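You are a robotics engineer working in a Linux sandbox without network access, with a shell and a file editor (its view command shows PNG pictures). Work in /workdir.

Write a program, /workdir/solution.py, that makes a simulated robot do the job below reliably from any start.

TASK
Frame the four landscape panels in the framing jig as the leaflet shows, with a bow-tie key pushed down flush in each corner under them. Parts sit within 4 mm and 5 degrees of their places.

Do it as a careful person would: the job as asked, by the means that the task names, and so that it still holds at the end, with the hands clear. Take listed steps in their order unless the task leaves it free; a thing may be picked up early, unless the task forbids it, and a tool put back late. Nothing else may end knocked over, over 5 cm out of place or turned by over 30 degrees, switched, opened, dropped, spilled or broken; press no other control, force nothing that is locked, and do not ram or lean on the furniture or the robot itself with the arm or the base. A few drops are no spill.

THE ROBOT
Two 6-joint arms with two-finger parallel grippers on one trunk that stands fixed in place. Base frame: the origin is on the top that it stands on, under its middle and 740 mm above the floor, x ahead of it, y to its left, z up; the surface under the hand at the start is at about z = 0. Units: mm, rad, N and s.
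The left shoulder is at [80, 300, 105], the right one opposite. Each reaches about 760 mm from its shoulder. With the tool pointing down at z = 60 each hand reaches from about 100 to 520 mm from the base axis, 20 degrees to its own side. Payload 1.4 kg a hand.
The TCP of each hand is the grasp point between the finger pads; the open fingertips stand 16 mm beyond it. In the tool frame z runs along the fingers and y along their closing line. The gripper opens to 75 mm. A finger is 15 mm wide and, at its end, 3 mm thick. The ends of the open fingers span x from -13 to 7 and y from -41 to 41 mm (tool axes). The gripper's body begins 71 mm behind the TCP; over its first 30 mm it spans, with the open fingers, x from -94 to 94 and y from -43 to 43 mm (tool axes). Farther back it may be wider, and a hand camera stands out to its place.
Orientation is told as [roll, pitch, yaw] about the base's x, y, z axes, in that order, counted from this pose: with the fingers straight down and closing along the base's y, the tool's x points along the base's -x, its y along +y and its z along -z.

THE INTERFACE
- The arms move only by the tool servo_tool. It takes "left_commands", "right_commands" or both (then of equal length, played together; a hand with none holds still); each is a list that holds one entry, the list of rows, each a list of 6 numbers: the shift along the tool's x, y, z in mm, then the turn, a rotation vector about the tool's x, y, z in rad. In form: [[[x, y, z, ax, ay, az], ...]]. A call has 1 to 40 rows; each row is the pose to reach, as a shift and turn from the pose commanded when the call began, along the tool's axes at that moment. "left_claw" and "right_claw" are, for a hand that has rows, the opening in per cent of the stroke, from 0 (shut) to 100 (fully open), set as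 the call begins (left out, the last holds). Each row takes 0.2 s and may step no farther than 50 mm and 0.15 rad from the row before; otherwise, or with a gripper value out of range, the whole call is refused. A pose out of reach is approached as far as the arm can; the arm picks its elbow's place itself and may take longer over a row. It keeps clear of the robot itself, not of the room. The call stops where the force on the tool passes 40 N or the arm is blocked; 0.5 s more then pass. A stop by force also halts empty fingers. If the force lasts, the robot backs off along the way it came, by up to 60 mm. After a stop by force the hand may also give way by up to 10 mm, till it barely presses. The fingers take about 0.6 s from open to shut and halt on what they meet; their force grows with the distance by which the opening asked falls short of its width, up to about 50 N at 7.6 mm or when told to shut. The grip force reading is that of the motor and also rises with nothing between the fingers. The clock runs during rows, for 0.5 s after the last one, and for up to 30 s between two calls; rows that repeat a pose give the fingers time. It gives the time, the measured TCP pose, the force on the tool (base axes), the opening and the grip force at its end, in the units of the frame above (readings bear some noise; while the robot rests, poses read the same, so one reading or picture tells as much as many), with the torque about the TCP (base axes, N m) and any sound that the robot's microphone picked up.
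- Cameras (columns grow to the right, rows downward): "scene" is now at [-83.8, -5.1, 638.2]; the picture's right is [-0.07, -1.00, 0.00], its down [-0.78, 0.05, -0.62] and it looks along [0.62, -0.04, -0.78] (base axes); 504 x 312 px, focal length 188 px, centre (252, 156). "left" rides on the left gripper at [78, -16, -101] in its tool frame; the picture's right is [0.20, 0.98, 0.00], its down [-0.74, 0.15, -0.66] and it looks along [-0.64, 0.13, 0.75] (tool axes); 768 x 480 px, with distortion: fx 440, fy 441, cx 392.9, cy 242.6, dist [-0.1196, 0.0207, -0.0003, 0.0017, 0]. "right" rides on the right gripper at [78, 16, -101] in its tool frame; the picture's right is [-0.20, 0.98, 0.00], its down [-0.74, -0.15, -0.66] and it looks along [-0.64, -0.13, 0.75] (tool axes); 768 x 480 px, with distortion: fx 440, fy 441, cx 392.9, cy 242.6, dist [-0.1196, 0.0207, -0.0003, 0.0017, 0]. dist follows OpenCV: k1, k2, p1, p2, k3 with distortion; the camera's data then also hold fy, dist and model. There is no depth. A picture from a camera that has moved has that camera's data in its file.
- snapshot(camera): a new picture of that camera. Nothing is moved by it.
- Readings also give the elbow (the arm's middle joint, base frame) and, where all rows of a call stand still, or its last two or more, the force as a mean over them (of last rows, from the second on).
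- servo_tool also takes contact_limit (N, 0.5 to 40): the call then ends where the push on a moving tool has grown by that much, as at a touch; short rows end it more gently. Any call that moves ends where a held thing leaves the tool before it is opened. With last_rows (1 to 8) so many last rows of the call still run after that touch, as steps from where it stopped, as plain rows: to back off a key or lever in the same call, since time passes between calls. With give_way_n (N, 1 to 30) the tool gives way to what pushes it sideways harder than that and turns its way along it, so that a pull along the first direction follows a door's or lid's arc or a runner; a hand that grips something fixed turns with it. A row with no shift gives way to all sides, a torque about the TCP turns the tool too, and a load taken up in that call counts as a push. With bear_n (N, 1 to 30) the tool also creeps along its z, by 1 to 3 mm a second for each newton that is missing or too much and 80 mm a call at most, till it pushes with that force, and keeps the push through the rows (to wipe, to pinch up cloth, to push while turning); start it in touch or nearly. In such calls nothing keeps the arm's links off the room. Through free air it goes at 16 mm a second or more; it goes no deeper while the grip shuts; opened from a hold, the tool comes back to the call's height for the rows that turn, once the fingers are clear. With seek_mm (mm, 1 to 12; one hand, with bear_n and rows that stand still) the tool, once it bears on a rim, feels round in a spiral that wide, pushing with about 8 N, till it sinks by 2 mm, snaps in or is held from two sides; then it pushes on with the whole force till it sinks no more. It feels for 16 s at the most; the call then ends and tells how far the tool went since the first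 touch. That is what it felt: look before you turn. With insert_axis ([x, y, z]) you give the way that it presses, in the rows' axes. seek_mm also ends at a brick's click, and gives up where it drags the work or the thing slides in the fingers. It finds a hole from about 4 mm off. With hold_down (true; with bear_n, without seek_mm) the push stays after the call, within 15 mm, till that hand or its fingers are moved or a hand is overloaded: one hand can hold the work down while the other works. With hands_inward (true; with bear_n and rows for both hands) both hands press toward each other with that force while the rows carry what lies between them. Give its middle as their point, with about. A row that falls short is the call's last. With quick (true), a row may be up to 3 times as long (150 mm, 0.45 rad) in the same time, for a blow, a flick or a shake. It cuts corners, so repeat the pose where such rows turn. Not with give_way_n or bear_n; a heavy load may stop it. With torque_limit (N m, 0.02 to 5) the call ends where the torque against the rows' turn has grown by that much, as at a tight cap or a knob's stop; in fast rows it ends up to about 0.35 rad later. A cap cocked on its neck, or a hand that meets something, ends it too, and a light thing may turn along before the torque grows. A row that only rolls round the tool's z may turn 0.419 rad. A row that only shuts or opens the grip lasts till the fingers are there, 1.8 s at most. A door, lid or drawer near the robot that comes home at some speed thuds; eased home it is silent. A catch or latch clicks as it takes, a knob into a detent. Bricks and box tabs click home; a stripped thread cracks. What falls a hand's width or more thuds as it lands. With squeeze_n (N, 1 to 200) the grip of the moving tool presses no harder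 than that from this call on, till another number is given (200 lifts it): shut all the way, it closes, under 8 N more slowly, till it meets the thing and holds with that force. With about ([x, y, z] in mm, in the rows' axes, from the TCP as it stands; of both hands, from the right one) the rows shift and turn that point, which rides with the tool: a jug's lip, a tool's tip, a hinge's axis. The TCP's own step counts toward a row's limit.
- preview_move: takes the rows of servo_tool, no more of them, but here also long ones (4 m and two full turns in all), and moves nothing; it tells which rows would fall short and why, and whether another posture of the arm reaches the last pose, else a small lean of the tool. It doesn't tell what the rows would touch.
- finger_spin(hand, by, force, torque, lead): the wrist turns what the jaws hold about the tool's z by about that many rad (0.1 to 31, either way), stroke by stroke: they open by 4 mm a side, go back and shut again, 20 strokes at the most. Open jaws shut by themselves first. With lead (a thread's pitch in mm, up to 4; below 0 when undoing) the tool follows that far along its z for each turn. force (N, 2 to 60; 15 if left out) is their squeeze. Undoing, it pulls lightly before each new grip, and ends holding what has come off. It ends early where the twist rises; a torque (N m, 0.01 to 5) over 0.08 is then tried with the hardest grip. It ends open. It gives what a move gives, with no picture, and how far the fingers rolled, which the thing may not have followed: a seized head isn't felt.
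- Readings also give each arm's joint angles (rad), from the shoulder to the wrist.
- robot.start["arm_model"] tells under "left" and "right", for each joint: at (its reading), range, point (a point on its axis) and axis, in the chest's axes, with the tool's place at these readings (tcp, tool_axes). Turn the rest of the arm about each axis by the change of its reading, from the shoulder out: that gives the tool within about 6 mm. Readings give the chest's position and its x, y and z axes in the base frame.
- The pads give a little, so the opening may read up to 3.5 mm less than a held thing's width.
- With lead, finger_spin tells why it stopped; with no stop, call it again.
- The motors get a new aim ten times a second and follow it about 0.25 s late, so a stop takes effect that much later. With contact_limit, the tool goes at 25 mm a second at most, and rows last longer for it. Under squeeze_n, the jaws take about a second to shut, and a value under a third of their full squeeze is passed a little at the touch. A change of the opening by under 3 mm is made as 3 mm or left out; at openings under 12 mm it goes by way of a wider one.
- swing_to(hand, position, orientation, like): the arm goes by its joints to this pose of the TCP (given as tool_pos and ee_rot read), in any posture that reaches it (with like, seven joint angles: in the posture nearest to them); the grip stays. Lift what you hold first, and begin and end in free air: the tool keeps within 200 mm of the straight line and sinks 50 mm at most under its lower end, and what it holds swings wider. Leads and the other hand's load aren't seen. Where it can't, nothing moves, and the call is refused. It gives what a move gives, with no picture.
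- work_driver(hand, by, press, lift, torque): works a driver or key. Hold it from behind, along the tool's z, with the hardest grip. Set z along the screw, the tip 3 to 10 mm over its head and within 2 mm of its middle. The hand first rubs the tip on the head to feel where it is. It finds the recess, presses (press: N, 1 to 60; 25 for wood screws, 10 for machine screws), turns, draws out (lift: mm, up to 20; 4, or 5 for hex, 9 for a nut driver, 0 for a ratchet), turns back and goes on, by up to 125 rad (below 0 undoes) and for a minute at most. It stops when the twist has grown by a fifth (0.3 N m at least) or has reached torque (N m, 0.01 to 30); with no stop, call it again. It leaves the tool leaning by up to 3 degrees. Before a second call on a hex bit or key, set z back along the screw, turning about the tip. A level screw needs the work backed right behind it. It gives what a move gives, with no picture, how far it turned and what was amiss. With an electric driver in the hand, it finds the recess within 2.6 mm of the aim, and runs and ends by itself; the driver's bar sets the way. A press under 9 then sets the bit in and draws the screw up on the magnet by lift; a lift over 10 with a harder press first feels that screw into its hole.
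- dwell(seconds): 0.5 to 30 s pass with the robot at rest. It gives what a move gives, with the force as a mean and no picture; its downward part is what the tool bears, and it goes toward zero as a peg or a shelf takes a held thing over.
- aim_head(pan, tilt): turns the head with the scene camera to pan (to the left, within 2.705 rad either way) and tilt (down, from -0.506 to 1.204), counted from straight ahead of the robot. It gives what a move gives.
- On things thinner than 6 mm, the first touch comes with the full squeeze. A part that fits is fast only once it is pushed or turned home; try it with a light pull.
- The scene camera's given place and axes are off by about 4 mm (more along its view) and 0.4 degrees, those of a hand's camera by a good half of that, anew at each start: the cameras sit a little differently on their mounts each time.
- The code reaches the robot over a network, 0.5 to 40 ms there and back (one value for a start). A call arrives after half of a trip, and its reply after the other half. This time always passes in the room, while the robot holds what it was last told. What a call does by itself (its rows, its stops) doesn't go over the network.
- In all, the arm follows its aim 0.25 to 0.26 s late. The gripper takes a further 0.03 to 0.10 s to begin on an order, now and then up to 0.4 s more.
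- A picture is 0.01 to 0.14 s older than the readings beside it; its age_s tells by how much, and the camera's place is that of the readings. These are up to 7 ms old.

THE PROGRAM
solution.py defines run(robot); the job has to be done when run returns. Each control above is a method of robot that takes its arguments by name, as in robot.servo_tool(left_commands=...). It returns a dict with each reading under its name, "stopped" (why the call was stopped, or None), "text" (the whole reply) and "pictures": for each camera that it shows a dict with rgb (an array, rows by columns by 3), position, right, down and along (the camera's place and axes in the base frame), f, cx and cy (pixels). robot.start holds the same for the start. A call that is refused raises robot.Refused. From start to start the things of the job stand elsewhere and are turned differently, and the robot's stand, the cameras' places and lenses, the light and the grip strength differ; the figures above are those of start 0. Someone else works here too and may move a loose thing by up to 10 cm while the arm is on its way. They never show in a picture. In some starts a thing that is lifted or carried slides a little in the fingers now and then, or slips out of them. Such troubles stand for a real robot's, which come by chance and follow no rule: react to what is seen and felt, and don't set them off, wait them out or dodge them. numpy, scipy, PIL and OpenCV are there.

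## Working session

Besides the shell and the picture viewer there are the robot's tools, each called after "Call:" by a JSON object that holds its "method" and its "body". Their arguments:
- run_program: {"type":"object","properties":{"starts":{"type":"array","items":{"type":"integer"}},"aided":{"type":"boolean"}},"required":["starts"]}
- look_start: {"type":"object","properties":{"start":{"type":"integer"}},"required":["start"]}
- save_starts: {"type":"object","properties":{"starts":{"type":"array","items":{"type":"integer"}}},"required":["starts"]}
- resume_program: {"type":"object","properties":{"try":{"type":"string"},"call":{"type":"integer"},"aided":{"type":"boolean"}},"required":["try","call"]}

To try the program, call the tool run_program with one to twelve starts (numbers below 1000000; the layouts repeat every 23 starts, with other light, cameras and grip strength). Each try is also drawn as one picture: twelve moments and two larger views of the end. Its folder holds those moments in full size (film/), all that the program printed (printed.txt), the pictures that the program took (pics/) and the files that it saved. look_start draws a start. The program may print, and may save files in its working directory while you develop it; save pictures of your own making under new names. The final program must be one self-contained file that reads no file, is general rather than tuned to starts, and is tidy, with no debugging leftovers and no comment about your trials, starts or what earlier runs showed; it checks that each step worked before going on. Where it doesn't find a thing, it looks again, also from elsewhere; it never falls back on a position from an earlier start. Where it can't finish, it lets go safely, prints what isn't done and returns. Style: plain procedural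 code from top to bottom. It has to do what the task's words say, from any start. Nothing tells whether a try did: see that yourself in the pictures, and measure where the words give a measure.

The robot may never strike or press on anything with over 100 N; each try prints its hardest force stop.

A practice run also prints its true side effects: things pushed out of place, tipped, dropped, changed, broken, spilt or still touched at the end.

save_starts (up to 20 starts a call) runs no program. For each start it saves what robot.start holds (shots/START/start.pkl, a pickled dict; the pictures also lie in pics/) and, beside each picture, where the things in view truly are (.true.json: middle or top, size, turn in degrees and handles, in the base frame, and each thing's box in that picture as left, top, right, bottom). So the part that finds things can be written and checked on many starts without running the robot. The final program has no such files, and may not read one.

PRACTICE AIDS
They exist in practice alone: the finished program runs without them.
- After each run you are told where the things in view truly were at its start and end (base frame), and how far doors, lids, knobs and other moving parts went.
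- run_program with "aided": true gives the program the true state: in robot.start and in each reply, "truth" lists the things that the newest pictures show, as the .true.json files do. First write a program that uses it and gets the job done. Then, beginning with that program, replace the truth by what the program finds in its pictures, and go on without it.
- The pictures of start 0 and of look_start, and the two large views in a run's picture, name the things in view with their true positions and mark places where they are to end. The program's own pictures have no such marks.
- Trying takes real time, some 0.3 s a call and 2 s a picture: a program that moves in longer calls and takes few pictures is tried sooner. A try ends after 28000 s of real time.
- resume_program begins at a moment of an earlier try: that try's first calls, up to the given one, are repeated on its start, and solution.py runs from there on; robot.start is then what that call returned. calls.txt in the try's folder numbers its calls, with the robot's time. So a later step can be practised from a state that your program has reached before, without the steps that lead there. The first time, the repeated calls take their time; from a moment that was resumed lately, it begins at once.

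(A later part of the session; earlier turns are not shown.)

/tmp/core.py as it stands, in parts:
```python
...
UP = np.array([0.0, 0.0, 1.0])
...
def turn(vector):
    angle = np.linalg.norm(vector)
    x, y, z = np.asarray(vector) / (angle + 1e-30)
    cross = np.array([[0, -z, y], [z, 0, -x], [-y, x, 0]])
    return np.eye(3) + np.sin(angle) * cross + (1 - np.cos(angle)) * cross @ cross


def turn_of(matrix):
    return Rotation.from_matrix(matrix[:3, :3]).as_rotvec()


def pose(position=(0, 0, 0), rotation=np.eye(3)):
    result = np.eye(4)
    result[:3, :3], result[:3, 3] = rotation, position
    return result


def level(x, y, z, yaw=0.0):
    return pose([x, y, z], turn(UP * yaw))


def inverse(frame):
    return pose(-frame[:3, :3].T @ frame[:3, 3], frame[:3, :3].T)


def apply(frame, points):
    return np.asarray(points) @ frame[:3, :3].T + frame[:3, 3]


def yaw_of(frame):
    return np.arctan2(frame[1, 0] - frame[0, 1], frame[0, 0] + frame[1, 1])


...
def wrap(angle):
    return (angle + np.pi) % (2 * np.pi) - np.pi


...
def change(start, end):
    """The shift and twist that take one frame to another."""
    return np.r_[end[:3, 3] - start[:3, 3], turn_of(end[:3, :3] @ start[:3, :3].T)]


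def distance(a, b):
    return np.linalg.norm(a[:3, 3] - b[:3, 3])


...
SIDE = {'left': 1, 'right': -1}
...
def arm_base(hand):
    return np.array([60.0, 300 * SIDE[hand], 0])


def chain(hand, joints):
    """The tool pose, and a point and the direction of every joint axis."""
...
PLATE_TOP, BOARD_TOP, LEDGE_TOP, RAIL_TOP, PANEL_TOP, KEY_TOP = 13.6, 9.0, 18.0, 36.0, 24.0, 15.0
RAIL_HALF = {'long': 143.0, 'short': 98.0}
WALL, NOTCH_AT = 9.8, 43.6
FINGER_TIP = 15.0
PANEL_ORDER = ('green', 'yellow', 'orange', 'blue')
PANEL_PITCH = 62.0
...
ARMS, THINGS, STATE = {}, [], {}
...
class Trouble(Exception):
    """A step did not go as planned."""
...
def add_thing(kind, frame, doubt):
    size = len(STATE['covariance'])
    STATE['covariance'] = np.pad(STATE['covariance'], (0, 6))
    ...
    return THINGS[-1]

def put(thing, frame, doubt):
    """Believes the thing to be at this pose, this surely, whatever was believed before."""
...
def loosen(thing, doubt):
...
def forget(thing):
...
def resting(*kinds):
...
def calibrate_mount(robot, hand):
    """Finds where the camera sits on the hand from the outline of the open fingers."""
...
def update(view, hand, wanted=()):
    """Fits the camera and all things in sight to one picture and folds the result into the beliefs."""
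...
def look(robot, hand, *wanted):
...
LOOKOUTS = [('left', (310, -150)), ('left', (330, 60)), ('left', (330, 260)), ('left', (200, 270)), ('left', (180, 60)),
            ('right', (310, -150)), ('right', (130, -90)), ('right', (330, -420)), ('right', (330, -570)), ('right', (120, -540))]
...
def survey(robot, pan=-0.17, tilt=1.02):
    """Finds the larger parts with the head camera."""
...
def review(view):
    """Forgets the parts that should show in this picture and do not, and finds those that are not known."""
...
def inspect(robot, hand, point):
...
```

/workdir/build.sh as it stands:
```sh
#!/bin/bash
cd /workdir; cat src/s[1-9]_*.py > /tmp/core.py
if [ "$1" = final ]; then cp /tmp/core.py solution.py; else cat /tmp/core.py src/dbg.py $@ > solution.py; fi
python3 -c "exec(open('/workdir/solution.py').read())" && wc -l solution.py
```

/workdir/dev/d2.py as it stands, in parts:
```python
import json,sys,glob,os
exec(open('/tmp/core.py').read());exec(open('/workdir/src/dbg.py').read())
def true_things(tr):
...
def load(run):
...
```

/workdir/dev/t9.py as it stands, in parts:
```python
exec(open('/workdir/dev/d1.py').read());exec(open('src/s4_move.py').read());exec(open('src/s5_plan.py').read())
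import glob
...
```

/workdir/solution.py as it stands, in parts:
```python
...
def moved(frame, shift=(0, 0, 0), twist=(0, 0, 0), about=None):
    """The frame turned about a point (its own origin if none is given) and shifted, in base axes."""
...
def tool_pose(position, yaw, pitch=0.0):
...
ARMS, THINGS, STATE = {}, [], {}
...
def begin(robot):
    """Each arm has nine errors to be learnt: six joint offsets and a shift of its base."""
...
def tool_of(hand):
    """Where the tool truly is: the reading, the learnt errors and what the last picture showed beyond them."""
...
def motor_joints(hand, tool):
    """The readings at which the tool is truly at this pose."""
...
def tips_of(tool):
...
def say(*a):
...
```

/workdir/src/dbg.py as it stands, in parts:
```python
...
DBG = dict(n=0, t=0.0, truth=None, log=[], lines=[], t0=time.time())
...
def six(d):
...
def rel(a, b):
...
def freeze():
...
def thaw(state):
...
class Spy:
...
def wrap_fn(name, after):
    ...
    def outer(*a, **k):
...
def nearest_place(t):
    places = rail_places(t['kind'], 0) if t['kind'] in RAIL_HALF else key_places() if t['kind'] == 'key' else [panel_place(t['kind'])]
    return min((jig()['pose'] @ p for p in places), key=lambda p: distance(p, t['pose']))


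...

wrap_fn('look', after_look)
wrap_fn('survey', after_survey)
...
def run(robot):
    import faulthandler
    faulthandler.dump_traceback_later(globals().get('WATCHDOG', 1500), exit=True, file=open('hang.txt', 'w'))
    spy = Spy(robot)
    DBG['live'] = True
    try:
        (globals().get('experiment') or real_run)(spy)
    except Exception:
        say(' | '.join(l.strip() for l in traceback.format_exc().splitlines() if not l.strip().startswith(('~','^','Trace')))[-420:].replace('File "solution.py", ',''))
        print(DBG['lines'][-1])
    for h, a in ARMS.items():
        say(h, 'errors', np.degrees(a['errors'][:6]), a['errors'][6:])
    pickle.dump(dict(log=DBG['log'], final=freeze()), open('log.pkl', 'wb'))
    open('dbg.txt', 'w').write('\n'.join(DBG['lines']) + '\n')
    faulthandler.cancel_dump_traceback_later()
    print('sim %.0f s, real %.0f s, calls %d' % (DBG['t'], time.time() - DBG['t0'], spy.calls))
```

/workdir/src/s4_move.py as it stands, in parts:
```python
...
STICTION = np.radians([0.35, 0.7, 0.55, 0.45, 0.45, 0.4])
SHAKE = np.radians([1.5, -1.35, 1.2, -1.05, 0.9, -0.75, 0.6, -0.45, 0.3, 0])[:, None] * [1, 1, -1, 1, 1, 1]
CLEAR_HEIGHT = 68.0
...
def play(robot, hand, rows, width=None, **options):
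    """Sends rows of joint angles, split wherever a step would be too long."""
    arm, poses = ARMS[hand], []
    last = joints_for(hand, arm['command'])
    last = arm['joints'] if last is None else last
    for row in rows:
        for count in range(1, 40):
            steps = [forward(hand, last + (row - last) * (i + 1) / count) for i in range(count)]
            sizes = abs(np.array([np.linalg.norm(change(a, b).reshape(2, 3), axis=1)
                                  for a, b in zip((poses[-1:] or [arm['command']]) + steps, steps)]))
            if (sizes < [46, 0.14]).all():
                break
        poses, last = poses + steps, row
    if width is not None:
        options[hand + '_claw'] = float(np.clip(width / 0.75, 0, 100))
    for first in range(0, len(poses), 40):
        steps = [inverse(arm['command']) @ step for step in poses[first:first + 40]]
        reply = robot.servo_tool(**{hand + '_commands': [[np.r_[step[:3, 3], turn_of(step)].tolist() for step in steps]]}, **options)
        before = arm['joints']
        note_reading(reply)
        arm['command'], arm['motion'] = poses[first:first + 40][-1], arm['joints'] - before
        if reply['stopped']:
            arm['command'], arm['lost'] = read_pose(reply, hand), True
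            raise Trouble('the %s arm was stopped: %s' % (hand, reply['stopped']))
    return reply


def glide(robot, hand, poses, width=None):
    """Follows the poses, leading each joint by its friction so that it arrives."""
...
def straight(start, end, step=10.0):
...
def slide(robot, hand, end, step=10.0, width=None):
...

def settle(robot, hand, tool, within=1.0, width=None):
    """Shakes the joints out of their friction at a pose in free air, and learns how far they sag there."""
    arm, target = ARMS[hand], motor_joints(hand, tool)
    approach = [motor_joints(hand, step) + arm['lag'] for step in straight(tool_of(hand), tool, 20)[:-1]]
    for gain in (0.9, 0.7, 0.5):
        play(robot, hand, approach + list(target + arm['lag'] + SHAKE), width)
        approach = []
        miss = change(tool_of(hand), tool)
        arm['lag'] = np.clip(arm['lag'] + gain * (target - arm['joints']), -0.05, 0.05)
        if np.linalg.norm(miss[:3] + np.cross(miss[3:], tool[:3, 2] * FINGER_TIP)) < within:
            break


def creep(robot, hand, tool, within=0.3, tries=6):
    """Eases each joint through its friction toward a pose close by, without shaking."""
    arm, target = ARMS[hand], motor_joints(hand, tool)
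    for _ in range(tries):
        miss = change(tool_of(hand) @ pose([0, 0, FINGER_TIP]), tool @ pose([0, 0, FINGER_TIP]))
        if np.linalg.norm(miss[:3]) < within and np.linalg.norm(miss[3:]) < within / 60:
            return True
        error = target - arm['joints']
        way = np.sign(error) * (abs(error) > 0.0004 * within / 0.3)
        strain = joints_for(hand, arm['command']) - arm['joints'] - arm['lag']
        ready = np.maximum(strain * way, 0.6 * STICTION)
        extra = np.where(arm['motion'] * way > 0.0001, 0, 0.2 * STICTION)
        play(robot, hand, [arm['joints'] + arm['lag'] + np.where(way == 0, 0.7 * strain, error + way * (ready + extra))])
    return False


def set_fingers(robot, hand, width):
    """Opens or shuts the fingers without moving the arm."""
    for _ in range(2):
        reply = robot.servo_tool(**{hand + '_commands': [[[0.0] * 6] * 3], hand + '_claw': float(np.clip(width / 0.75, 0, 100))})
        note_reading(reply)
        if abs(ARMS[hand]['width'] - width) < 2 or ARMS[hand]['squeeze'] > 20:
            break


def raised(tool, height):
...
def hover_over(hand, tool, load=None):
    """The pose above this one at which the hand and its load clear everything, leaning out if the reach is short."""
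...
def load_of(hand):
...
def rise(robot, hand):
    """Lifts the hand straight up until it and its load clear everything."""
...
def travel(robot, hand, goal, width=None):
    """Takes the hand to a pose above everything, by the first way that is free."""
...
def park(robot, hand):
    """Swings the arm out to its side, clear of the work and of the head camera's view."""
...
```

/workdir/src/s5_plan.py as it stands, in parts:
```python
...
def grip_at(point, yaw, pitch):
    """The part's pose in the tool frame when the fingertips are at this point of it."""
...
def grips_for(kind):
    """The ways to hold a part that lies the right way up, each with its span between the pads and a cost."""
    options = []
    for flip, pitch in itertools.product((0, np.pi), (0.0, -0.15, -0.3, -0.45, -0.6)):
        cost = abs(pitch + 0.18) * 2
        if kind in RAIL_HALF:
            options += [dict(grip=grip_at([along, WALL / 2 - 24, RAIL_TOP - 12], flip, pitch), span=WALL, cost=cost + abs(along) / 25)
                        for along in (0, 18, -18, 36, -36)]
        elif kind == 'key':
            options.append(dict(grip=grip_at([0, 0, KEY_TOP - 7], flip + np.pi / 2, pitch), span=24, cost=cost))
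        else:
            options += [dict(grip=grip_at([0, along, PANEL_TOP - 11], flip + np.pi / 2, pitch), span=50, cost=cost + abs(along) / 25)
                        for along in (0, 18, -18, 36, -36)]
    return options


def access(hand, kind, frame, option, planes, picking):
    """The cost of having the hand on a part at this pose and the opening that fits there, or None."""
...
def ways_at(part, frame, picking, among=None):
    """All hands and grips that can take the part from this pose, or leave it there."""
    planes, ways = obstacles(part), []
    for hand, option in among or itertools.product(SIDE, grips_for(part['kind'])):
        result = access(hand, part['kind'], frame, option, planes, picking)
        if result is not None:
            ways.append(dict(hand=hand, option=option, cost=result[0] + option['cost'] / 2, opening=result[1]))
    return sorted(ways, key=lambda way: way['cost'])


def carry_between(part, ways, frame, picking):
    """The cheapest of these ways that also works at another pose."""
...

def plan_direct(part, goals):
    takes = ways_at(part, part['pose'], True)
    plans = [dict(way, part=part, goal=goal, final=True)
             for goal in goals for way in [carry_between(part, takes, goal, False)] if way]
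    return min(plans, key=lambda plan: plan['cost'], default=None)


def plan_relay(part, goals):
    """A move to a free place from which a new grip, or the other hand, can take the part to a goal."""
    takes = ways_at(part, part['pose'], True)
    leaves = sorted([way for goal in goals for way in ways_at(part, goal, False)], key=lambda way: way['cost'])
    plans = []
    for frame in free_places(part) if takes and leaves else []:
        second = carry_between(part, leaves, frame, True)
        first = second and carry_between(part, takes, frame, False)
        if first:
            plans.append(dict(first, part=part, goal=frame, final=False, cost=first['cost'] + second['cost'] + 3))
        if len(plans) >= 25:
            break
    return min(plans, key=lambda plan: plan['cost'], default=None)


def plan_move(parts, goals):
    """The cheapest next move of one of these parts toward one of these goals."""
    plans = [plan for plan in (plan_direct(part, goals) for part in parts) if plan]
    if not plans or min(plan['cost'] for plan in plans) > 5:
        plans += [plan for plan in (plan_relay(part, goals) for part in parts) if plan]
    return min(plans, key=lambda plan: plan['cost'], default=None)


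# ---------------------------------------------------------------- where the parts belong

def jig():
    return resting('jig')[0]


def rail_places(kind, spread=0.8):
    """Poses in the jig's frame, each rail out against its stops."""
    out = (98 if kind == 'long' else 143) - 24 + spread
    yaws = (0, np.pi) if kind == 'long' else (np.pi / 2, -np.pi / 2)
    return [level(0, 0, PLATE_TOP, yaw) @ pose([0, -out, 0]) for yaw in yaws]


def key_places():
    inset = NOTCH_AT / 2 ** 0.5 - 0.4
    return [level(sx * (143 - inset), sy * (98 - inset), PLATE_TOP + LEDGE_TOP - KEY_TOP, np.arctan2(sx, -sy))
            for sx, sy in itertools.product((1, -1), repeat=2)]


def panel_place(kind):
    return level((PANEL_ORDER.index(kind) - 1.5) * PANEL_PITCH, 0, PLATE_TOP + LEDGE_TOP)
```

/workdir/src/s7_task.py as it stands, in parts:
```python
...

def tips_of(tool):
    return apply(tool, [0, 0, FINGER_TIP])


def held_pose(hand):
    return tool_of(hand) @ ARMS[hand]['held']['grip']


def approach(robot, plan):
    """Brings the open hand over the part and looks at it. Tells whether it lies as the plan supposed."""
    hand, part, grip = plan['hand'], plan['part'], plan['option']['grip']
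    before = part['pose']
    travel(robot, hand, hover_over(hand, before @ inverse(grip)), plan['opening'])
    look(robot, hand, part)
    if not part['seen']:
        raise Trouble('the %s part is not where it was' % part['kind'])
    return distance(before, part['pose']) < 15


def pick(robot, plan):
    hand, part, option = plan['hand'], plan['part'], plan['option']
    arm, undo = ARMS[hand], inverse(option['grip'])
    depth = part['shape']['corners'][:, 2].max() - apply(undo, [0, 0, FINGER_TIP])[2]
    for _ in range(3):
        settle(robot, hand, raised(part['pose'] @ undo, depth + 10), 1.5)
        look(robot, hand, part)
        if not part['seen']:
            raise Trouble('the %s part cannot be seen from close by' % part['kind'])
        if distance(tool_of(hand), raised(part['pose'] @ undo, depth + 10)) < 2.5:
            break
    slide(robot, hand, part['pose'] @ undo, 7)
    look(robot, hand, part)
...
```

```bash
cd /workdir; cat runs/015*/dbg.txt | cut -c1-130 | awk 'NR<=22 || !/\[.*\[/'
```

```text
  14.8 lag [-0.07  0.01 -0.16  0.03 -0.1  -0.12]
  20.8 False 1.9 0.80 1.11 2.02 2.77 2.13 0.94 1.70 1.06
  26.8 False 0.8 1.91 1.47 2.00 1.37 0.67 1.90 1.08 1.67
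  26.8      [ 0.08  0.2  -0.59  0.21 -0.27  0.2 ] [ 0.15  0.25 -0.14  0.3  -0.32  0.19]
  26.8      [-0.3  -0.7  -0.45 -0.1   0.08 -0.38] [-0.18 -0.1  -0.01 -0.41  0.36 -0.22]
  26.8      [ 0.1  -0.47  0.22  0.35 -0.08  0.22] [ 0.16 -0.39  0.08  0.27 -0.56  0.04]
  26.8      [-0.06  0.72 -0.75  0.    0.4   0.36] [-0.41  0.09  0.09 -0.38  0.24 -0.25]
  26.8      [ 0.2   0.53 -0.8   0.38  0.49  0.53] [ 0.31  0.34 -0.21  0.35  0.04  0.18]
  26.8      [-0.16 -0.54  0.21  0.01  0.27  0.23] [-0.2  -0.2   0.13 -0.35  0.32  0.38]
  26.8      [ 0.03 -0.44 -0.66  0.46 -0.42 -0.34] [ 0.37  0.06 -0.02  0.27 -0.26 -0.4 ]
  26.8      [-0.26 -0.48 -0.57  0.21 -0.01  0.28] [-0.27 -0.14 -0.14  0.31  0.31  0.02]
  32.8 False 2.8 1.10 1.51 0.86 0.94 1.48 2.97 1.87 1.90
  32.8      [ 0.18  0.77 -0.5  -0.07 -0.46  0.39] [ 0.19  0.15  0.05 -0.66 -0.26  0.03]
  32.8      [-0.19  0.47 -0.61  0.39 -0.32  0.41] [-0.19  0.51 -0.07  0.26 -0.03  0.1 ]
  32.8      [ 0.16 -0.67 -0.5   0.22  0.    0.05] [ 0.21 -0.18  0.02  0.06  0.3   0.2 ]
  32.8      [-0.13 -0.8  -0.51 -0.26 -0.28 -0.11] [-0.27  0.01 -0.11 -0.13 -0.44 -0.51]
  32.8      [ 0.07 -0.77  0.44  0.17  0.09  0.3 ] [ 0.36 -0.3  -0.07  0.29  0.35  0.23]
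  32.8      [-0.17  0.52 -0.03  0.08 -0.15  0.29] [-0.32  0.22  0.74 -0.63 -0.48  0.11]
  32.8      [ 0.15 -0.63 -0.78  0.3   0.32  0.2 ] [ 0.24  0.03 -0.4   0.5   0.25 -0.03]
  32.8      [-0.15 -0.6  -0.74 -0.24  0.15  0.22] [-0.26 -0.25 -0.22 -0.18  0.24  0.08]
  38.8 False 3.5 1.60 2.86 1.52 1.19 1.52 2.18 1.08 0.71
  44.9 False 1.1 0.66 1.33 0.41 0.48 0.54 2.25 1.56 1.75
  50.9 False 1.8 0.50 1.12 2.02 1.95 0.82 1.31 2.35 0.86
  56.9 False 1.1 3.21 1.12 1.73 1.12 1.14 1.85 1.84 1.52
  66.3 lag [ 0.   -0.19  0.09 -0.19 -0.09  0.08]
  72.3 False 1.3 1.52 0.28 0.57 3.08 2.10 1.16 1.20 2.20
  78.5 False 2.1 1.94 2.29 0.78 1.50 1.12 1.97 0.40 2.03
  84.7 False 2.4 1.00 1.36 2.48 0.78 1.09 1.82 1.84 1.77
  90.8 False 1.4 1.11 0.65 1.48 1.28 1.34 1.49 2.10 2.28
  96.8 False 2.8 2.08 2.50 1.51 2.34 2.08 0.65 0.72 1.31
 102.9 False 2.0 2.08 2.27 1.24 0.87 2.52 2.18 2.07 2.35
 108.9 False 2.5 0.59 2.25 1.38 1.18 2.49 0.27 1.18 0.51
```

```bash
cd /workdir && python3 - <<'E'
s=open('src/s4_move.py').read()
s=s[:s.index("def creep(")]+s[s.index("def set_fingers("):]
s=s.replace("        before = arm['joints']\n","").replace("arm['command'], arm['motion'] = poses[first:first + 40][-1], arm['joints'] - before","arm['command'] = poses[first:first + 40][-1]")
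open('src/s4_move.py','w').write(s)
E
cat > dev/x_creep.py <<'E'
WATCHDOG=300
def experiment(robot):
    begin(robot)
    rng=np.random.default_rng(0)
    hand='right';arm=ARMS[hand];park(robot,'left')
    T=tool_pose([330,-130,100],0.3,-0.2)
    travel(robot,hand,T,10);settle(robot,hand,T,0.2)
    base=np.radians([0.3,0.8,0.7,0.4,0.45,0.4])*[1,1,-1,1,1,1]
    for hi,lo,n in((1.3,.7,8),(1.7,.7,8),(2.2,.8,8),(1.5,.8,14),(3,.8,10)):
        rows=np.r_[np.linspace(hi,lo,n)*(-1)**np.arange(n),0][:,None]*base
        E=[];Q=[]
        for i in range(7):
            G=moved(T,rng.normal(size=3)*1.2);q=motor_joints(hand,G)
            play(robot,hand,q+arm['lag']+rows)
            E.append(tips_of(tool_of(hand))-tips_of(G));Q.append(np.degrees(arm['joints']-q))
        say(hi,lo,n,'mean',np.mean(E,0),'std',np.std(E,0),'q',np.mean(Q,0),np.std(Q,0))
E
./build.sh dev/x_creep.py;  timeout 60 python3 dev/mock.py /workdir/solution.py 2>&1 | head -1
```

```text
1593 solution.py
sim 103 s, real 0 s, calls 39
```

Call:
{"method": "run_program", "body": {"starts": [25], "aided": true}}

```text
start 25: the program ran to its end; ended at 108 s after 40 calls; force stops 0; side effects: none; picture: runs/016_start25/film.png
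truly, at the start (base frame, mm): framing jig middle [315.0, -100.0, 13.0], turned -90.0 degrees; long frame rail middle [320.0, 138.0, 27.0], turned 5.0 degrees; short frame rail middle [423.0, 302.0, 27.0], turned 95.0 degrees; bow-tie key middle [173.0, 185.0, 16.0], turned -13.0 degrees; long frame rail middle [319.0, -325.0, 27.0], turned -178.0 degrees; short frame rail middle [442.0, -474.0, 27.0], turned 92.0 degrees; bow-tie key middle [274.0, -614.0, 7.0], turned -48.0 degrees; bow-tie key middle [173.0, -558.0, 16.0], turned 80.0 degrees; green landscape panel middle [359.0, -467.0, 21.0], turned 179.0 degrees; yellow landscape panel middle [259.0, 277.0, 21.0], turned 4.0 degrees; orange landscape panel middle [276.0, -470.0, 21.0], turned -177.0 degrees; blue landscape panel middle [342.0, 284.0, 21.0], turned 8.0 degrees; moulding board middle [309.0, 251.0, 5.0], turned -85.0 degrees; picture board middle [323.0, -439.0, 5.0], turned -88.0 degrees; framing leaflet middle [614.0, -243.0, 133.0], turned -88.0 degrees; paint pail middle [778.0, 357.0, 88.0], turned 12.0 degrees
truly, at the end (base frame, mm): framing jig middle [315.0, -100.0, 13.0], turned -90.0 degrees; long frame rail middle [320.0, 138.0, 27.0], turned 5.0 degrees; short frame rail middle [423.0, 302.0, 27.0], turned 95.0 degrees; bow-tie key middle [173.0, 185.0, 16.0], turned -13.0 degrees; bow-tie key middle [163.0, 357.0, 16.0], turned 73.0 degrees; long frame rail middle [319.0, -325.0, 27.0], turned -178.0 degrees; short frame rail middle [442.0, -474.0, 27.0], turned 92.0 degrees; bow-tie key middle [274.0, -614.0, 7.0], turned -48.0 degrees; bow-tie key middle [173.0, -558.0, 16.0], turned 80.0 degrees; green landscape panel middle [359.0, -467.0, 21.0], turned 179.0 degrees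; yellow landscape panel middle [259.0, 277.0, 21.0], turned 4.0 degrees; orange landscape panel middle [276.0, -470.0, 21.0], turned -177.0 degrees; blue landscape panel middle [342.0, 284.0, 21.0], turned 8.0 degrees; framing leaflet middle [614.0, -243.0, 133.0], turned -88.0 degrees; picture board middle [323.0, -439.0, 5.0], turned -88.0 degrees; moulding board middle [309.0, 251.0, 5.0], turned -85.0 degrees
sim 108 s, real 77 s, calls 40
```

```bash
cd /workdir; cat runs/016*/dbg.txt | cut -c1-190
```

```text
  30.9 1.3 0.7 8 mean [ 0.45  0.61 -0.7 ] std [0.57 0.43 0.51] q [ 0.04  0.16 -0.02 -0.14  0.    0.09] [0.08 0.08 0.16 0.12 0.09 0.1 ]
  47.4 1.7 0.7 8 mean [ 0.26  0.5  -0.96] std [0.52 0.7  0.38] q [ 0.03  0.18  0.01 -0.13 -0.04 -0.03] [0.07 0.11 0.14 0.04 0.07 0.12]
  63.9 2.2 0.8 8 mean [ 0.68  0.43 -0.61] std [0.33 0.43 0.23] q [-0.04  0.13 -0.02 -0.18 -0.09 -0.11] [0.08 0.11 0.15 0.11 0.11 0.13]
  88.7 1.5 0.8 14 mean [ 0.41  0.23 -0.21] std [0.41 0.42 0.27] q [-0.04  0.04  0.   -0.11 -0.06 -0.03] [0.06 0.09 0.14 0.11 0.11 0.12]
 108.1 3 0.8 10 mean [ 0.14  0.51 -0.71] std [0.72 0.51 0.4 ] q [ 0.03  0.07  0.09 -0.18 -0.06 -0.03] [0.07 0.09 0.16 0.13 0.09 0.09]
 108.1 left errors [0. 0. 0. 0. 0. 0.] [0. 0. 0.]
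 108.1 right errors [0. 0. 0. 0. 0. 0.] [0. 0. 0.]
```

```bash
cd /workdir && python3 - <<'E'
s=open('src/s4_move.py').read()
s=s.replace("SHAKE = np.radians([1.5, -1.35, 1.2, -1.05, 0.9, -0.75, 0.6, -0.45, 0.3, 0])[:, None] * [1, 1, -1, 1, 1, 1]",
"""STIFFNESS = np.array([80e3, 80e3, 80e3, 10e3, 10e3, 10e3])
TREMBLE = np.radians([0.3, 0.8, -0.7, 0.4, 0.45, 0.4])
SHAKE = np.outer([1.8, -1.65, 1.5, -1.4, 1.3, -1.15, 1.0, -0.9, 0.8, 0], TREMBLE)""")
old=s[s.index("def settle("):s.index("def set_fingers(")]
s=s.replace(old,'''def tips_of(tool):
    return apply(tool, [0, 0, FINGER_TIP])


def settle(robot, hand, tool, within=1.0, tries=3):
    """Shakes the joints out of their friction at a pose in free air, and learns how far they sag there."""
    arm, target = ARMS[hand], motor_joints(hand, tool)
    approach = [motor_joints(hand, step) + arm['lag'] for step in straight(tool_of(hand), tool, 15)[:-1]]
    for gain in (0.7, 0.5, 0.4, 0.4, 0.4)[:tries]:
        play(robot, hand, approach + list(target + arm['lag'] + SHAKE))
        approach = []
        arm['lag'] = np.clip(arm['lag'] + gain * (target - arm['joints']), -0.05, 0.05)
        if np.linalg.norm(tips_of(tool) - tips_of(tool_of(hand))) < within:
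            break


def strain_for(hand, force):
    """How far the joints must be led for the fingertips to push with this force."""
    tool, points, axes = chain(hand, ARMS[hand]['joints'])
    return np.cross(axes, tips_of(tool) - points) @ force / STIFFNESS


def ease(robot, hand, poses, force=(0, 0, 0)):
    """Follows poses in touch with something, trembling so that neither the joints nor the parts stick."""
    lead = ARMS[hand]['lag'] + strain_for(hand, np.array(force, float))
    rows = [motor_joints(hand, tool) + lead for tool in poses]
    trembling = [row + 1.35 * (-1) ** (len(rows) - i) * TREMBLE for i, row in enumerate(rows)]
    play(robot, hand, trembling + list(rows[-1] + SHAKE[4:]))


''')
open('src/s4_move.py','w').write(s)

s=open('src/s5_plan.py').read()
s=s.replace("""            options.append(dict(grip=grip_at([0, 0, KEY_TOP - 7], flip + np.pi / 2, pitch), span=24, cost=cost))
""","""            height = KEY_TOP - 7 + 6 * abs(np.sin(pitch))
            options += [dict(grip=grip_at([0, aside, height], flip + np.pi / 2, pitch), span=24, cost=cost / 2 + abs(aside) / 5)
                        for aside in (0, 2.5, -2.5)]
""")
s=s.replace("""        result = access(hand, part['kind'], frame, option, planes, picking)
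        if result is not None:
""","""        result = access(hand, part['kind'], frame, option, planes, picking)
        if result is not None and part['kind'] == 'key' and not picking and frame[2, 3] > PLATE_TOP + 5:
            entry = frame @ pose([0, 0, -KEY_RELEASE]) @ key_entry(KEY_TOP - 1, 1, KEY_LEAN)
            result = access(hand, 'key', entry, option, planes, False) and result
        if result is not None:
""")
old=s[s.index("def plan_direct("):s.index("def plan_relay(")]
s=s.replace(old,'''def plan_direct(part, takes, goal):
    way = carry_between(part, takes, goal, False)
    return way and dict(way, part=part, goal=goal, final=True)


''')
old=s[s.index("def plan_move("):s.index("# ---------------------------------------------------------------- where the parts belong")]
s=s.replace(old,'''def plan_move(parts, goals):
    """The next move of the cheapest way to share these parts out among these goals."""
    table = [[plan_direct(part, takes, goal) for goal in goals] for part in parts for takes in [ways_at(part, part['pose'], True)]]
    shares = [[row[i] for row, i in zip(table, order)] for order in itertools.permutations(range(len(goals)), len(parts))]
    best = min(shares, key=lambda share: sum(min(plan['cost'], 8) if plan else 8 for plan in share))
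    plans = [plan for plan in best if plan]
    if not plans or min(plan['cost'] for plan in plans) > 6:
        plans += [plan for plan in (plan_relay(part, goals) for part in parts) if plan]
    return min(plans, key=lambda plan: plan['cost'], default=None)


''')
s=s[:s.index("# ---------------------------------------------------------------- where the parts belong")]+'''# ---------------------------------------------------------------- where the parts belong

KEY_RELEASE, KEY_LEAN = 8.5, 0.2


def jig():
    return resting('jig')[0]


def places_for(kind):
    """Poses in the jig's frame. Rails lie out against their stops; a key has its corner toward its -y."""
    if kind in RAIL_HALF:
        out = (98 if kind == 'long' else 143) - 23
        yaws = (0, np.pi) if kind == 'long' else (np.pi / 2, -np.pi / 2)
        return [level(0, 0, PLATE_TOP, yaw) @ pose([0, -out, 0]) for yaw in yaws]
    if kind == 'key':
        inset = NOTCH_AT / 2 ** 0.5 - 0.5
        return [level(sx * (143 - inset), sy * (98 - inset), PLATE_TOP + LEDGE_TOP - KEY_TOP, np.arctan2(sx, -sy))
                for sx, sy in itertools.product((1, -1), repeat=2)]
    far = 0 if np.cos(yaw_of(jig()['pose']) + np.pi / 2 - 0.5) > 0 else np.pi
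    return [level(0, 0, 0, far) @ level((PANEL_ORDER.index(kind) - 1.5) * PANEL_PITCH, 0, PLATE_TOP + LEDGE_TOP)]


def key_entry(height, inward, lean):
    """A key's pose over its seat, leaning on the lower edge of its outer side."""
    return pose([0, inward - 7, height], turn([lean, 0, 0])) @ pose([0, 7, 0])


def offset_of(frame, place):
    """The shift and twist of a pose from a place in the jig, in the axes of that place."""
    return change(np.eye(4), inverse(jig()['pose'] @ place) @ frame)
'''
open('src/s5_plan.py','w').write(s)

s=open('src/dbg.py').read()
s=s.replace("rail_places(t['kind'], 0) if t['kind'] in RAIL_HALF else key_places() if t['kind'] == 'key' else [panel_place(t['kind'])]","places_for(t['kind'])")
s=s.replace("    return min((jig()['pose'] @ p for p in places), key=lambda p: distance(p, t['pose']))","    return min((jig()['pose'] @ p @ f for p in places for f in ([np.eye(4)] if t['kind'] != 'key' else [np.eye(4), level(0, 0, 0, np.pi)])), key=lambda p: distance(p, t['pose']) + abs(wrap(yaw_of(p) - yaw_of(t['pose']))))")
s=s.replace("wrap_fn('look', after_look)","""def after_ease(r, robot, hand, poses, force=None):
    t = ARMS[hand]['held']
    if t is not None:
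        t = dict(t, pose=held_pose(hand))
        say('   ease', rel(nearest_place(t), t['pose']), 'aim', rel(nearest_place(t), poses[-1] @ t['grip']), 'F', np.array(DBG['reply'][hand + '_force']))
    else:
        say('   ease', six(change(poses[-1] @ pose([0, 0, 15]), tool_of(hand) @ pose([0, 0, 15]))), 'F', np.array(DBG['reply'][hand + '_force']))


def checkpoint(r, robot, kind):
    say('DONE', kind, 'call', robot.calls)
    pickle.dump(freeze(), open('state_%d.pkl' % robot.calls, 'wb'))


def print(*a, real=print):
    say('PRINT', *a)
    if a and str(a[0]).startswith(('sim', 'Not', 'The')):
        real(*a)


wrap_fn('ease', after_ease)
wrap_fn('bring', checkpoint)
wrap_fn('look', after_look)""")
s=s.replace("        print(DBG['lines'][-1])","        print('The run crashed', DBG['lines'][-1])")
s=s.replace("    pickle.dump(dict(log","    DBG['live'] = False\n    pickle.dump(dict(log")
open('src/dbg.py','w').write(s)
E
cat > src/s7_hands.py <<'E'


# ---------------------------------------------------------------- picking up and putting down

def held_pose(hand):
    return tool_of(hand) @ ARMS[hand]['held']['grip']


def tool_for(hand, frame):
    return frame @ inverse(ARMS[hand]['held']['grip'])


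def hover_for(hand, tool):
    hover = hover_over(hand, tool, load_of(hand))
    if hover is None:
        raise Trouble('the %s hand cannot get over its aim' % hand)
    return hover


def approach(robot, plan):
    """Brings the open hand over the part and looks at it. Tells whether it lies as the plan supposed."""
    hand, part, grip = plan['hand'], plan['part'], plan['option']['grip']
    before = part['pose']
    travel(robot, hand, hover_for(hand, before @ inverse(grip)), max(plan['opening'], 50))
    view = look(robot, hand, part)
    if not part['seen']:
        forget(part)
        review(view)
        STATE['lost_at'] = before[:3, 3]
        return False
    shift = change(before, part['pose'])
    return np.linalg.norm(shift[:3]) < 15 and np.linalg.norm(shift[3:]) < 0.2


def close_on(robot, hand, part, option):
    """Shuts the fingers on a part that has just been seen between them."""
    arm, tips = ARMS[hand], np.array([0, 0, FINGER_TIP])
    opening, error = arm['width'], inverse(tool_of(hand)) @ part['pose'] @ inverse(option['grip'])
    set_fingers(robot, hand, 0)
    if not option['span'] - 4 < arm['width'] < option['span'] + 1.5:
        set_fingers(robot, hand, opening)
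        loosen(part, [4, 4, 1, 0.03, 0.03, 0.1])
        raise Trouble('the grip on the %s part missed' % part['kind'])
    part['grip'] = moved(option['grip'], (apply(error, tips) - tips) * [1, 0, 1], turn_of(error) * [0, 1, 0], tips)
    arm['held'], part['span'], part['placed'] = part, option['span'], False


def pick(robot, plan):
    hand, part, option = plan['hand'], plan['part'], plan['option']
    undo = inverse(option['grip'])
    rise_by = apply(part['pose'], part['shape']['corners'])[:, 2].max() - tips_of(part['pose'] @ undo)[2] + 11
    slide(robot, hand, raised(part['pose'] @ undo, rise_by + 3), 15, plan['opening'])
    for _ in range(3):
        settle(robot, hand, raised(part['pose'] @ undo, rise_by), 1.2, 2)
        look(robot, hand, part)
        if not part['seen']:
            raise Trouble('the %s part cannot be seen from close by' % part['kind'])
        if distance(tool_of(hand), raised(part['pose'] @ undo, rise_by)) < 2.2:
            break
    slide(robot, hand, part['pose'] @ undo, 7)
    if part['kind'] == 'key':
        settle(robot, hand, part['pose'] @ undo, 0.7, 2)
    look(robot, hand, part)
    close_on(robot, hand, part, option)
    plan['origin'] = part['pose']
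    rise(robot, hand)
    check_hold(robot, hand)


def check_hold(robot, hand):
    arm = ARMS[hand]
    if arm['width'] < 3:
        part, arm['held'] = arm['held'], None
        STATE['lost_at'] = tips_of(tool_of(hand))
        forget(part)
        raise Trouble('the %s part has slipped out of the hand' % part['kind'])
    return look(robot, hand)


def release(robot, hand, spare=7):
    arm = ARMS[hand]
    part = arm['held']
    put(part, held_pose(hand), [1.5, 1.5, 1, 0.02, 0.02, 0.02])
    set_fingers(robot, hand, part['span'] + spare)
    arm['held'] = None
    return part


def set_down(robot, hand, goal):
    """Leaves the held part on the table or a board."""
    travel(robot, hand, hover_for(hand, tool_for(hand, goal)))
    check_hold(robot, hand)
    settle(robot, hand, tool_for(hand, raised(goal, 10)), 2, 2)
    slide(robot, hand, tool_for(hand, raised(goal, -1.0)), 5)
    part = release(robot, hand, 9)
    put(part, goal, [3, 3, 1, 0.03, 0.03, 0.06])
    rise(robot, hand)
    review(look(robot, hand, part))


def line_up_over(robot, hand, aim, within):
    """Brings the held part to the pose that aim() gives, looking and correcting."""
    for _ in range(5):
        settle(robot, hand, tool_for(hand, aim()), within)
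        check_hold(robot, hand)
        miss = change(held_pose(hand), aim())
        if np.linalg.norm(miss[:2]) < 1.3 * within and abs(miss[2]) < 1.5 and abs(miss[5]) < 0.015:
            break
E
cat > src/s8_task.py <<'E'


# ---------------------------------------------------------------- the three kinds of joint

def seat_rail(robot, hand, place, option):
    """Lowers the rail between the blocks, sets it against its stops and centres it along them."""
    kind = ARMS[hand]['held']['kind']

    def at(inward, height):
        return jig()['pose'] @ place @ pose([0, inward, height])

    def path(*stops):
        tools = [tool_of(hand)] + [tool_for(hand, at(*stop[:2])) for stop in stops]
        return [tool for a, b, stop in zip(tools, tools[1:], stops) for tool in straight(a, b, stop[2])]
    if kind == 'long':
        line_up_over(robot, hand, lambda: at(2.5, 22), 1.0)
        glide(robot, hand, path((2.5, 3, 6)))
    else:
        line_up_over(robot, hand, lambda: at(-2.5, 44), 0.8)
        glide(robot, hand, path((-2.5, 16, 7)))
        ease(robot, hand, path((-0.3, 14, 1.5), (0, 3, 2.5)))
    check_hold(robot, hand)
    if offset_of(held_pose(hand), place)[2] > 7:
        raise Trouble('the %s rail does not go down between the blocks' % kind)
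    for _ in range(4):
        ease(robot, hand, path((-1, 1.5, 1.5)), -0.8 * at(0, 0)[:3, 1])
        ease(robot, hand, path((-1, -1.5, 1.5)), -0.8 * at(0, 0)[:3, 1])
        rail = release(robot, hand, 20)
        look(robot, hand, rail)
        miss = offset_of(rail['pose'], place)
        if not rail['seen'] or abs(miss[0]) < 0.5 and abs(miss[1]) + 100 * abs(miss[5]) < 1.0:
            break
        close_on(robot, hand, rail, option)
    if ARMS[hand]['held'] is not None:
        release(robot, hand, 20)
    return rail


def seat_of(place):
    """Where the two notches of a corner meet, going by the rails as they were last seen."""
    nominal, halves = jig()['pose'] @ place, []
    for rail in resting(*RAIL_HALF):
        inset = NOTCH_AT / 2 ** 0.5
        ends = apply(rail['pose'], [(end * (RAIL_HALF[rail['kind']] - inset), inset - 24, LEDGE_TOP - KEY_TOP) for end in (1, -1)])
        halves += [end for end in ends if np.linalg.norm(end - nominal[:3, 3]) < 8]
    return pose(np.mean(halves, axis=0), nominal[:3, :3]) if len(halves) == 2 else nominal


def insert_key(robot, hand, place):
    """Dips the key's outer edge into the notches, slides it to their side, and rights it on the way down."""
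    key = ARMS[hand]['held']
    if (inverse(seat_of(place)) @ held_pose(hand))[0, 0] < 0:
        key['grip'] = key['grip'] @ level(0, 0, 0, np.pi)

    def path(first, last, rows):
        return [tool_for(hand, seat_of(place) @ key_entry(*stop)) for stop in np.linspace(first, last, rows + 1)[1:]]
    over, dipped, aside, upright = (KEY_TOP + 4, 2, KEY_LEAN), (KEY_TOP - 2.5, 2, KEY_LEAN), (KEY_TOP - 4, -1.5, KEY_LEAN), (KEY_RELEASE - 2, -0.5, 0)
    for _ in range(4):
        line_up_over(robot, hand, lambda: seat_of(place) @ key_entry(*over), 0.5)
        ease(robot, hand, path(over, dipped, 4))
        ease(robot, hand, path(dipped, aside, 4))
        ease(robot, hand, path(aside, upright, 8))
        check_hold(robot, hand)
        if (inverse(seat_of(place)) @ held_pose(hand))[2, 3] < KEY_TOP - 3.5:
            return release(robot, hand, 6)
        slide(robot, hand, raised(tool_of(hand), 9), 4)
    raise Trouble('the key does not go into its notches')


def seat_key(robot, hand, place, option):
    key = insert_key(robot, hand, place)
    tool = tool_of(hand)
    tips = apply(tool, [(x, 0, FINGER_TIP) for x in (-5.8, 6.1)])
    contact = apply(seat_of(place), [0, 0, KEY_TOP]) - np.average(tips, axis=0, weights=np.exp(-tips[:, 2] + tips[0, 2]))
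    slide(robot, hand, raised(tool, 14), 5)
    set_fingers(robot, hand, 13)
    look(robot, hand)
    settle(robot, hand, moved(tool, contact + 12 * UP), 1.0)
    ease(robot, hand, straight(tool_of(hand), moved(tool, contact), 3))
    ease(robot, hand, [moved(tool, contact)], -10 * UP)
    ease(robot, hand, [moved(tool, contact)])
    put(key, seat_of(place), [0.3, 0.3, 0.3, 0.01, 0.01, 0.01])
    return key


def seat_panel(robot, hand, place, option):
    """Lowers the panel onto the pointed pegs, which centre it."""
    def at(height):
        return jig()['pose'] @ place @ pose([0, 0, height])
    for _ in range(3):
        line_up_over(robot, hand, lambda: at(20), 0.8)
        ease(robot, hand, straight(tool_of(hand), tool_for(hand, at(-2.5)), 3))
        check_hold(robot, hand)
        if offset_of(held_pose(hand), place)[2] < 3:
            return release(robot, hand, 7)
        slide(robot, hand, raised(tool_of(hand), 12), 4)
    raise Trouble('the panel does not go down on its pegs')


# ---------------------------------------------------------------- the job

def find(robot, kind):
    """Looks for a part where it was last, then with the head camera, then all over the table."""
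    def found():
        return any(not part['placed'] for part in resting(kind))
    point = STATE.pop('lost_at', None)
    if point is not None:
        hand = min(SIDE, key=lambda hand: np.linalg.norm(point - arm_base(hand)))
        inspect(robot, hand, point)
    if not found() and kind != 'key':
        survey(robot)
    for hand, spot in LOOKOUTS:
        if not found():
            inspect(robot, hand, spot)
    if not found():
        raise Trouble('no %s part can be found' % kind)


def bring(robot, kind):
    """Brings one part of this kind to one of its free places, trying anew after whatever goes wrong."""
    seat = seat_rail if kind in RAIL_HALF else seat_key if kind == 'key' else seat_panel
    for _ in range(8):
        if all(part['placed'] for part in resting(kind)):
            find(robot, kind)
        taken = [part['place'] for part in resting(kind) if part['placed']]
        places = [place for place in places_for(kind) if all(distance(place, other) > 20 for other in taken)]
        goals = [raised(jig()['pose'] @ place, KEY_RELEASE if kind == 'key' else 0) for place in places]
        plan = plan_move([part for part in resting(kind) if not part['placed']], goals)
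        if plan is None:
            raise Trouble('there is no way to move a %s part' % kind)
        hand = plan['hand']
        if approach(robot, plan):
            pick(robot, plan)
            if not plan['final']:
                set_down(robot, hand, plan['goal'])
                continue
            place = min(places, key=lambda place: distance(jig()['pose'] @ place, plan['goal']))
            travel(robot, hand, hover_for(hand, tool_for(hand, plan['goal'])))
            check_hold(robot, hand)
            part = seat(robot, hand, place, plan['option'])
            part['placed'], part['place'] = True, place
            rise(robot, hand)
            set_fingers(robot, hand, 75)
            look(robot, hand, part)
            return
    raise Trouble('a %s part could not be placed' % kind)


def run(robot):
    begin(robot)
    for hand in SIDE:
        park(robot, hand)
        calibrate_mount(robot, hand)
    survey(robot)
    for hand, spot in LOOKOUTS:
        inspect(robot, hand, spot)
    for kind in ('long', 'long', 'short', 'short') + ('key',) * 4 + PANEL_ORDER:
        bring(robot, kind)
    for hand in SIDE:
        park(robot, hand)
E
rm src/s7_task.py; ./build.sh; cat > dev/t15.py <<'E'
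exec(open('/workdir/dev/d2.py').read())
for s in sys.argv[1:]:
    L=load('011_start'+s);seen={}
    for e in L.values():
        for t in true_things(e['truth'] or []): seen[(t['kind'],)+tuple(t['pose'][:2,3].round())]=t
    thaw(L[sorted(L)[2]]['state'])
    for t in seen.values():
        T=t['pose']
        if t['kind'] in RAIL_HALF or t['kind'] in PANEL_ORDER: pass
        add_thing(t['kind'],T,np.ones(6))
    out=[]
    for kind in ('long', 'long', 'short', 'short') + ('key',) * 4 + PANEL_ORDER:
      for _ in range(3):
        t0=time.time()
        taken = [part['place'] for part in resting(kind) if part['placed']]
        places = [place for place in places_for(kind) if all(distance(place, other) > 20 for other in taken)]
        goals = [raised(jig()['pose'] @ place, KEY_RELEASE if kind == 'key' else 0) for place in places]
        p=plan_move([part for part in resting(kind) if not part['placed']], goals)
        if p is None: out.append(kind+':NONE');break
        g=inverse(p['option']['grip'])
        out.append('%s:%s%s%.0f/%.1f(%.0fs)'%(kind[:2],p['hand'][0],'' if p['final'] else 'RELAY',np.degrees(np.arccos(-g[2,2])),p['cost'],time.time()-t0))
        p['part']['pose']=p['goal']
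        if p['final']:
            pl=min(places,key=lambda place: distance(jig()['pose'] @ place, p['goal']));p['part'].update(placed=True,place=pl,pose=jig()['pose']@pl);break
    print(s,' '.join(out))
E
OMP_NUM_THREADS=1 timeout 500 python3 dev/t15.py 26 34 44
```

```text
1759 solution.py
```

```bash
cd /workdir; sed -i "s/^def print(\*a, real=print):/def say_print(*a, real=print):/" src/dbg.py && sed -i "s/^    spy = Spy(robot)$/    spy = Spy(robot)\n    globals()['print'] = say_print/" src/dbg.py && ./build.sh && time OMP_NUM_THREADS=1 timeout 100 python3 -u dev/t15.py 26 34 44
```

```text
1760 solution.py
26 lo:r9/0.1(0s) lo:r17/0.2(0s) sh:l17/0.6(0s) sh:rRELAY34/7.4(1s) sh:r0/1.0(0s) ke:l9/0.0(0s) ke:r17/0.1(0s) ke:r17/0.1(0s) ke:r9/0.5(0s) gr:r9/0.1(0s) ye:r34/0.8(0s) or:r9/0.1(0s) bl:r34/2.1(0s)
34 lo:r9/0.1(0s) lo:r17/0.5(0s) sh:l17/0.2(0s) sh:r0/2.3(0s) ke:r0/0.4(0s) ke:lRELAY0/3.2(1s) ke:l9/0.0(0s) key:NONE key:NONE gr:r9/0.1(0s) ye:l17/0.2(0s) or:rRELAY17/3.8(1s) or:l26/0.5(0s) bl:l34/0.9(0s)
44 lo:r9/0.1(0s) lo:r17/0.2(0s) sh:l17/0.2(0s) sh:r0/3.2(0s) ke:r9/0.0(0s) ke:r17/0.1(0s) ke:r17/0.1(0s) key:NONE gr:r9/0.1(0s) ye:r34/0.8(0s) or:rRELAY9/3.7(1s) or:r0/0.6(0s) bl:r34/2.1(0s)
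real	0m10.169s
user	0m9.865s
sys	0m0.056s
```

Call:
{"method": "run_program", "body": {"starts": [24,28], "aided": true}}

```text
start 24: the program ran to its end; ended at 82 s after 36 calls; force stops 0; side effects: none; picture: runs/017_start24/film.png
truly, at the start (base frame, mm): framing jig middle [315.0, -150.0, 13.0], turned -90.0 degrees; long frame rail middle [322.0, 90.0, 27.0], turned 4.0 degrees; short frame rail middle [425.0, 276.0, 27.0], turned 94.0 degrees; bow-tie key middle [194.0, 175.0, 16.0], turned -96.0 degrees; bow-tie key middle [200.0, 304.0, 16.0], turned 65.0 degrees; long frame rail middle [317.0, -368.0, 27.0], turned 180.0 degrees; short frame rail middle [452.0, -562.0, 27.0], turned 86.0 degrees; bow-tie key middle [199.0, -488.0, 16.0], turned -25.0 degrees; bow-tie key middle [146.0, -533.0, 7.0], turned -74.0 degrees; green landscape panel middle [352.0, -513.0, 21.0], turned 177.0 degrees; yellow landscape panel middle [256.0, 272.0, 21.0], turned -178.0 degrees; orange landscape panel middle [269.0, -512.0, 21.0], turned -179.0 degrees; blue landscape panel middle [347.0, 236.0, 21.0], turned 7.0 degrees; moulding board middle [314.0, 204.0, 5.0], turned -86.0 degrees; framing leaflet middle [621.0, -277.0, 133.0], turned -90.0 degrees; picture board middle [317.0, -482.0, 5.0], turned -90.0 degrees
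truly, at the end (base frame, mm): framing jig middle [315.0, -150.0, 13.0], turned -90.0 degrees; long frame rail middle [322.0, 90.0, 27.0], turned 4.0 degrees; short frame rail middle [425.0, 276.0, 27.0], turned 94.0 degrees; bow-tie key middle [194.0, 175.0, 16.0], turned -96.0 degrees; bow-tie key middle [200.0, 304.0, 16.0], turned 65.0 degrees; long frame rail middle [311.0, -360.0, 27.0], turned -179.0 degrees; short frame rail middle [452.0, -562.0, 27.0], turned 86.0 degrees; green landscape panel middle [352.0, -513.0, 21.0], turned 177.0 degrees; yellow landscape panel middle [256.0, 272.0, 21.0], turned -178.0 degrees; orange landscape panel middle [269.0, -512.0, 21.0], turned -179.0 degrees; blue landscape panel middle [347.0, 236.0, 21.0], turned 7.0 degrees; picture board middle [317.0, -482.0, 5.0], turned -90.0 degrees; framing leaflet middle [621.0, -277.0, 133.0], turned -90.0 degrees
The run crashed   82.0 and, straight(tool_of(hand), end, step), width) | line 853, in glide | return play(robot, hand, joints[1:] + lead + arm['lag'], width) | line 844, in play | raise Trouble('the %s arm was stopped: %s' % (hand, reply['stopped'])) | <run_path>.Trouble: the right arm was stopped: stopped in row 5 (right hand): the held thing left the tool; the commanded pose is now the measured one
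sim 82 s, real 92 s, calls 36

start 28: the program ran to its end; ended at 118 s after 57 calls; force stops 0; side effects: none; picture: runs/017_start28/film.png
truly, at the start (base frame, mm): framing jig middle [315.0, -150.0, 13.0], turned -90.0 degrees; long frame rail middle [297.0, 88.0, 27.0], turned -1.0 degrees; short frame rail middle [417.0, 240.0, 27.0], turned 89.0 degrees; bow-tie key middle [191.0, 159.0, 16.0], turned 33.0 degrees; bow-tie key middle [217.0, 333.0, 16.0], turned 168.0 degrees; long frame rail middle [303.0, -386.0, 27.0], turned 176.0 degrees; short frame rail middle [410.0, -547.0, 27.0], turned 86.0 degrees; bow-tie key middle [153.0, -468.0, 16.0], turned -3.0 degrees; bow-tie key middle [151.0, -549.0, 16.0], turned 19.0 degrees; green landscape panel middle [328.0, -532.0, 21.0], turned 173.0 degrees; yellow landscape panel middle [251.0, 233.0, 21.0], turned -2.0 degrees; orange landscape panel middle [214.0, -608.0, 21.0], turned -9.0 degrees; blue landscape panel middle [333.0, 265.0, 21.0], turned -7.0 degrees; moulding board middle [299.0, 202.0, 5.0], turned -91.0 degrees; framing leaflet middle [629.0, -293.0, 133.0], turned -88.0 degrees; picture board middle [295.0, -500.0, 5.0], turned -94.0 degrees
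truly, at the end (base frame, mm): framing jig middle [315.0, -150.0, 13.0], turned -90.0 degrees; long frame rail middle [297.0, 88.0, 27.0], turned -1.0 degrees; short frame rail middle [417.0, 240.0, 27.0], turned 89.0 degrees; bow-tie key middle [191.0, 159.0, 16.0], turned 33.0 degrees; bow-tie key middle [217.0, 333.0, 16.0], turned 168.0 degrees; long frame rail middle [240.0, -150.0, 32.0], turned -90.0 degrees; short frame rail middle [410.0, -547.0, 27.0], turned 86.0 degrees; green landscape panel middle [328.0, -532.0, 21.0], turned 173.0 degrees; yellow landscape panel middle [251.0, 233.0, 21.0], turned -2.0 degrees; orange landscape panel middle [214.0, -608.0, 21.0], turned -9.0 degrees; blue landscape panel middle [333.0, 265.0, 21.0], turned -7.0 degrees; picture board middle [295.0, -500.0, 5.0], turned -94.0 degrees; moulding board middle [299.0, 202.0, 5.0], turned -91.0 degrees; framing leaflet middle [629.0, -293.0, 133.0], turned -88.0 degrees
The run crashed  118.3 line 1750, in run | (globals().get('experiment') or real_run)(spy) | line 1589, in run | bring(robot, kind) | line 1669, in outer | r = inner(*a, **k) | line 1561, in bring | raise Trouble('there is no way to move a %s part' % kind) | <run_path>.Trouble: there is no way to move a long part
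sim 118 s, real 144 s, calls 57
```

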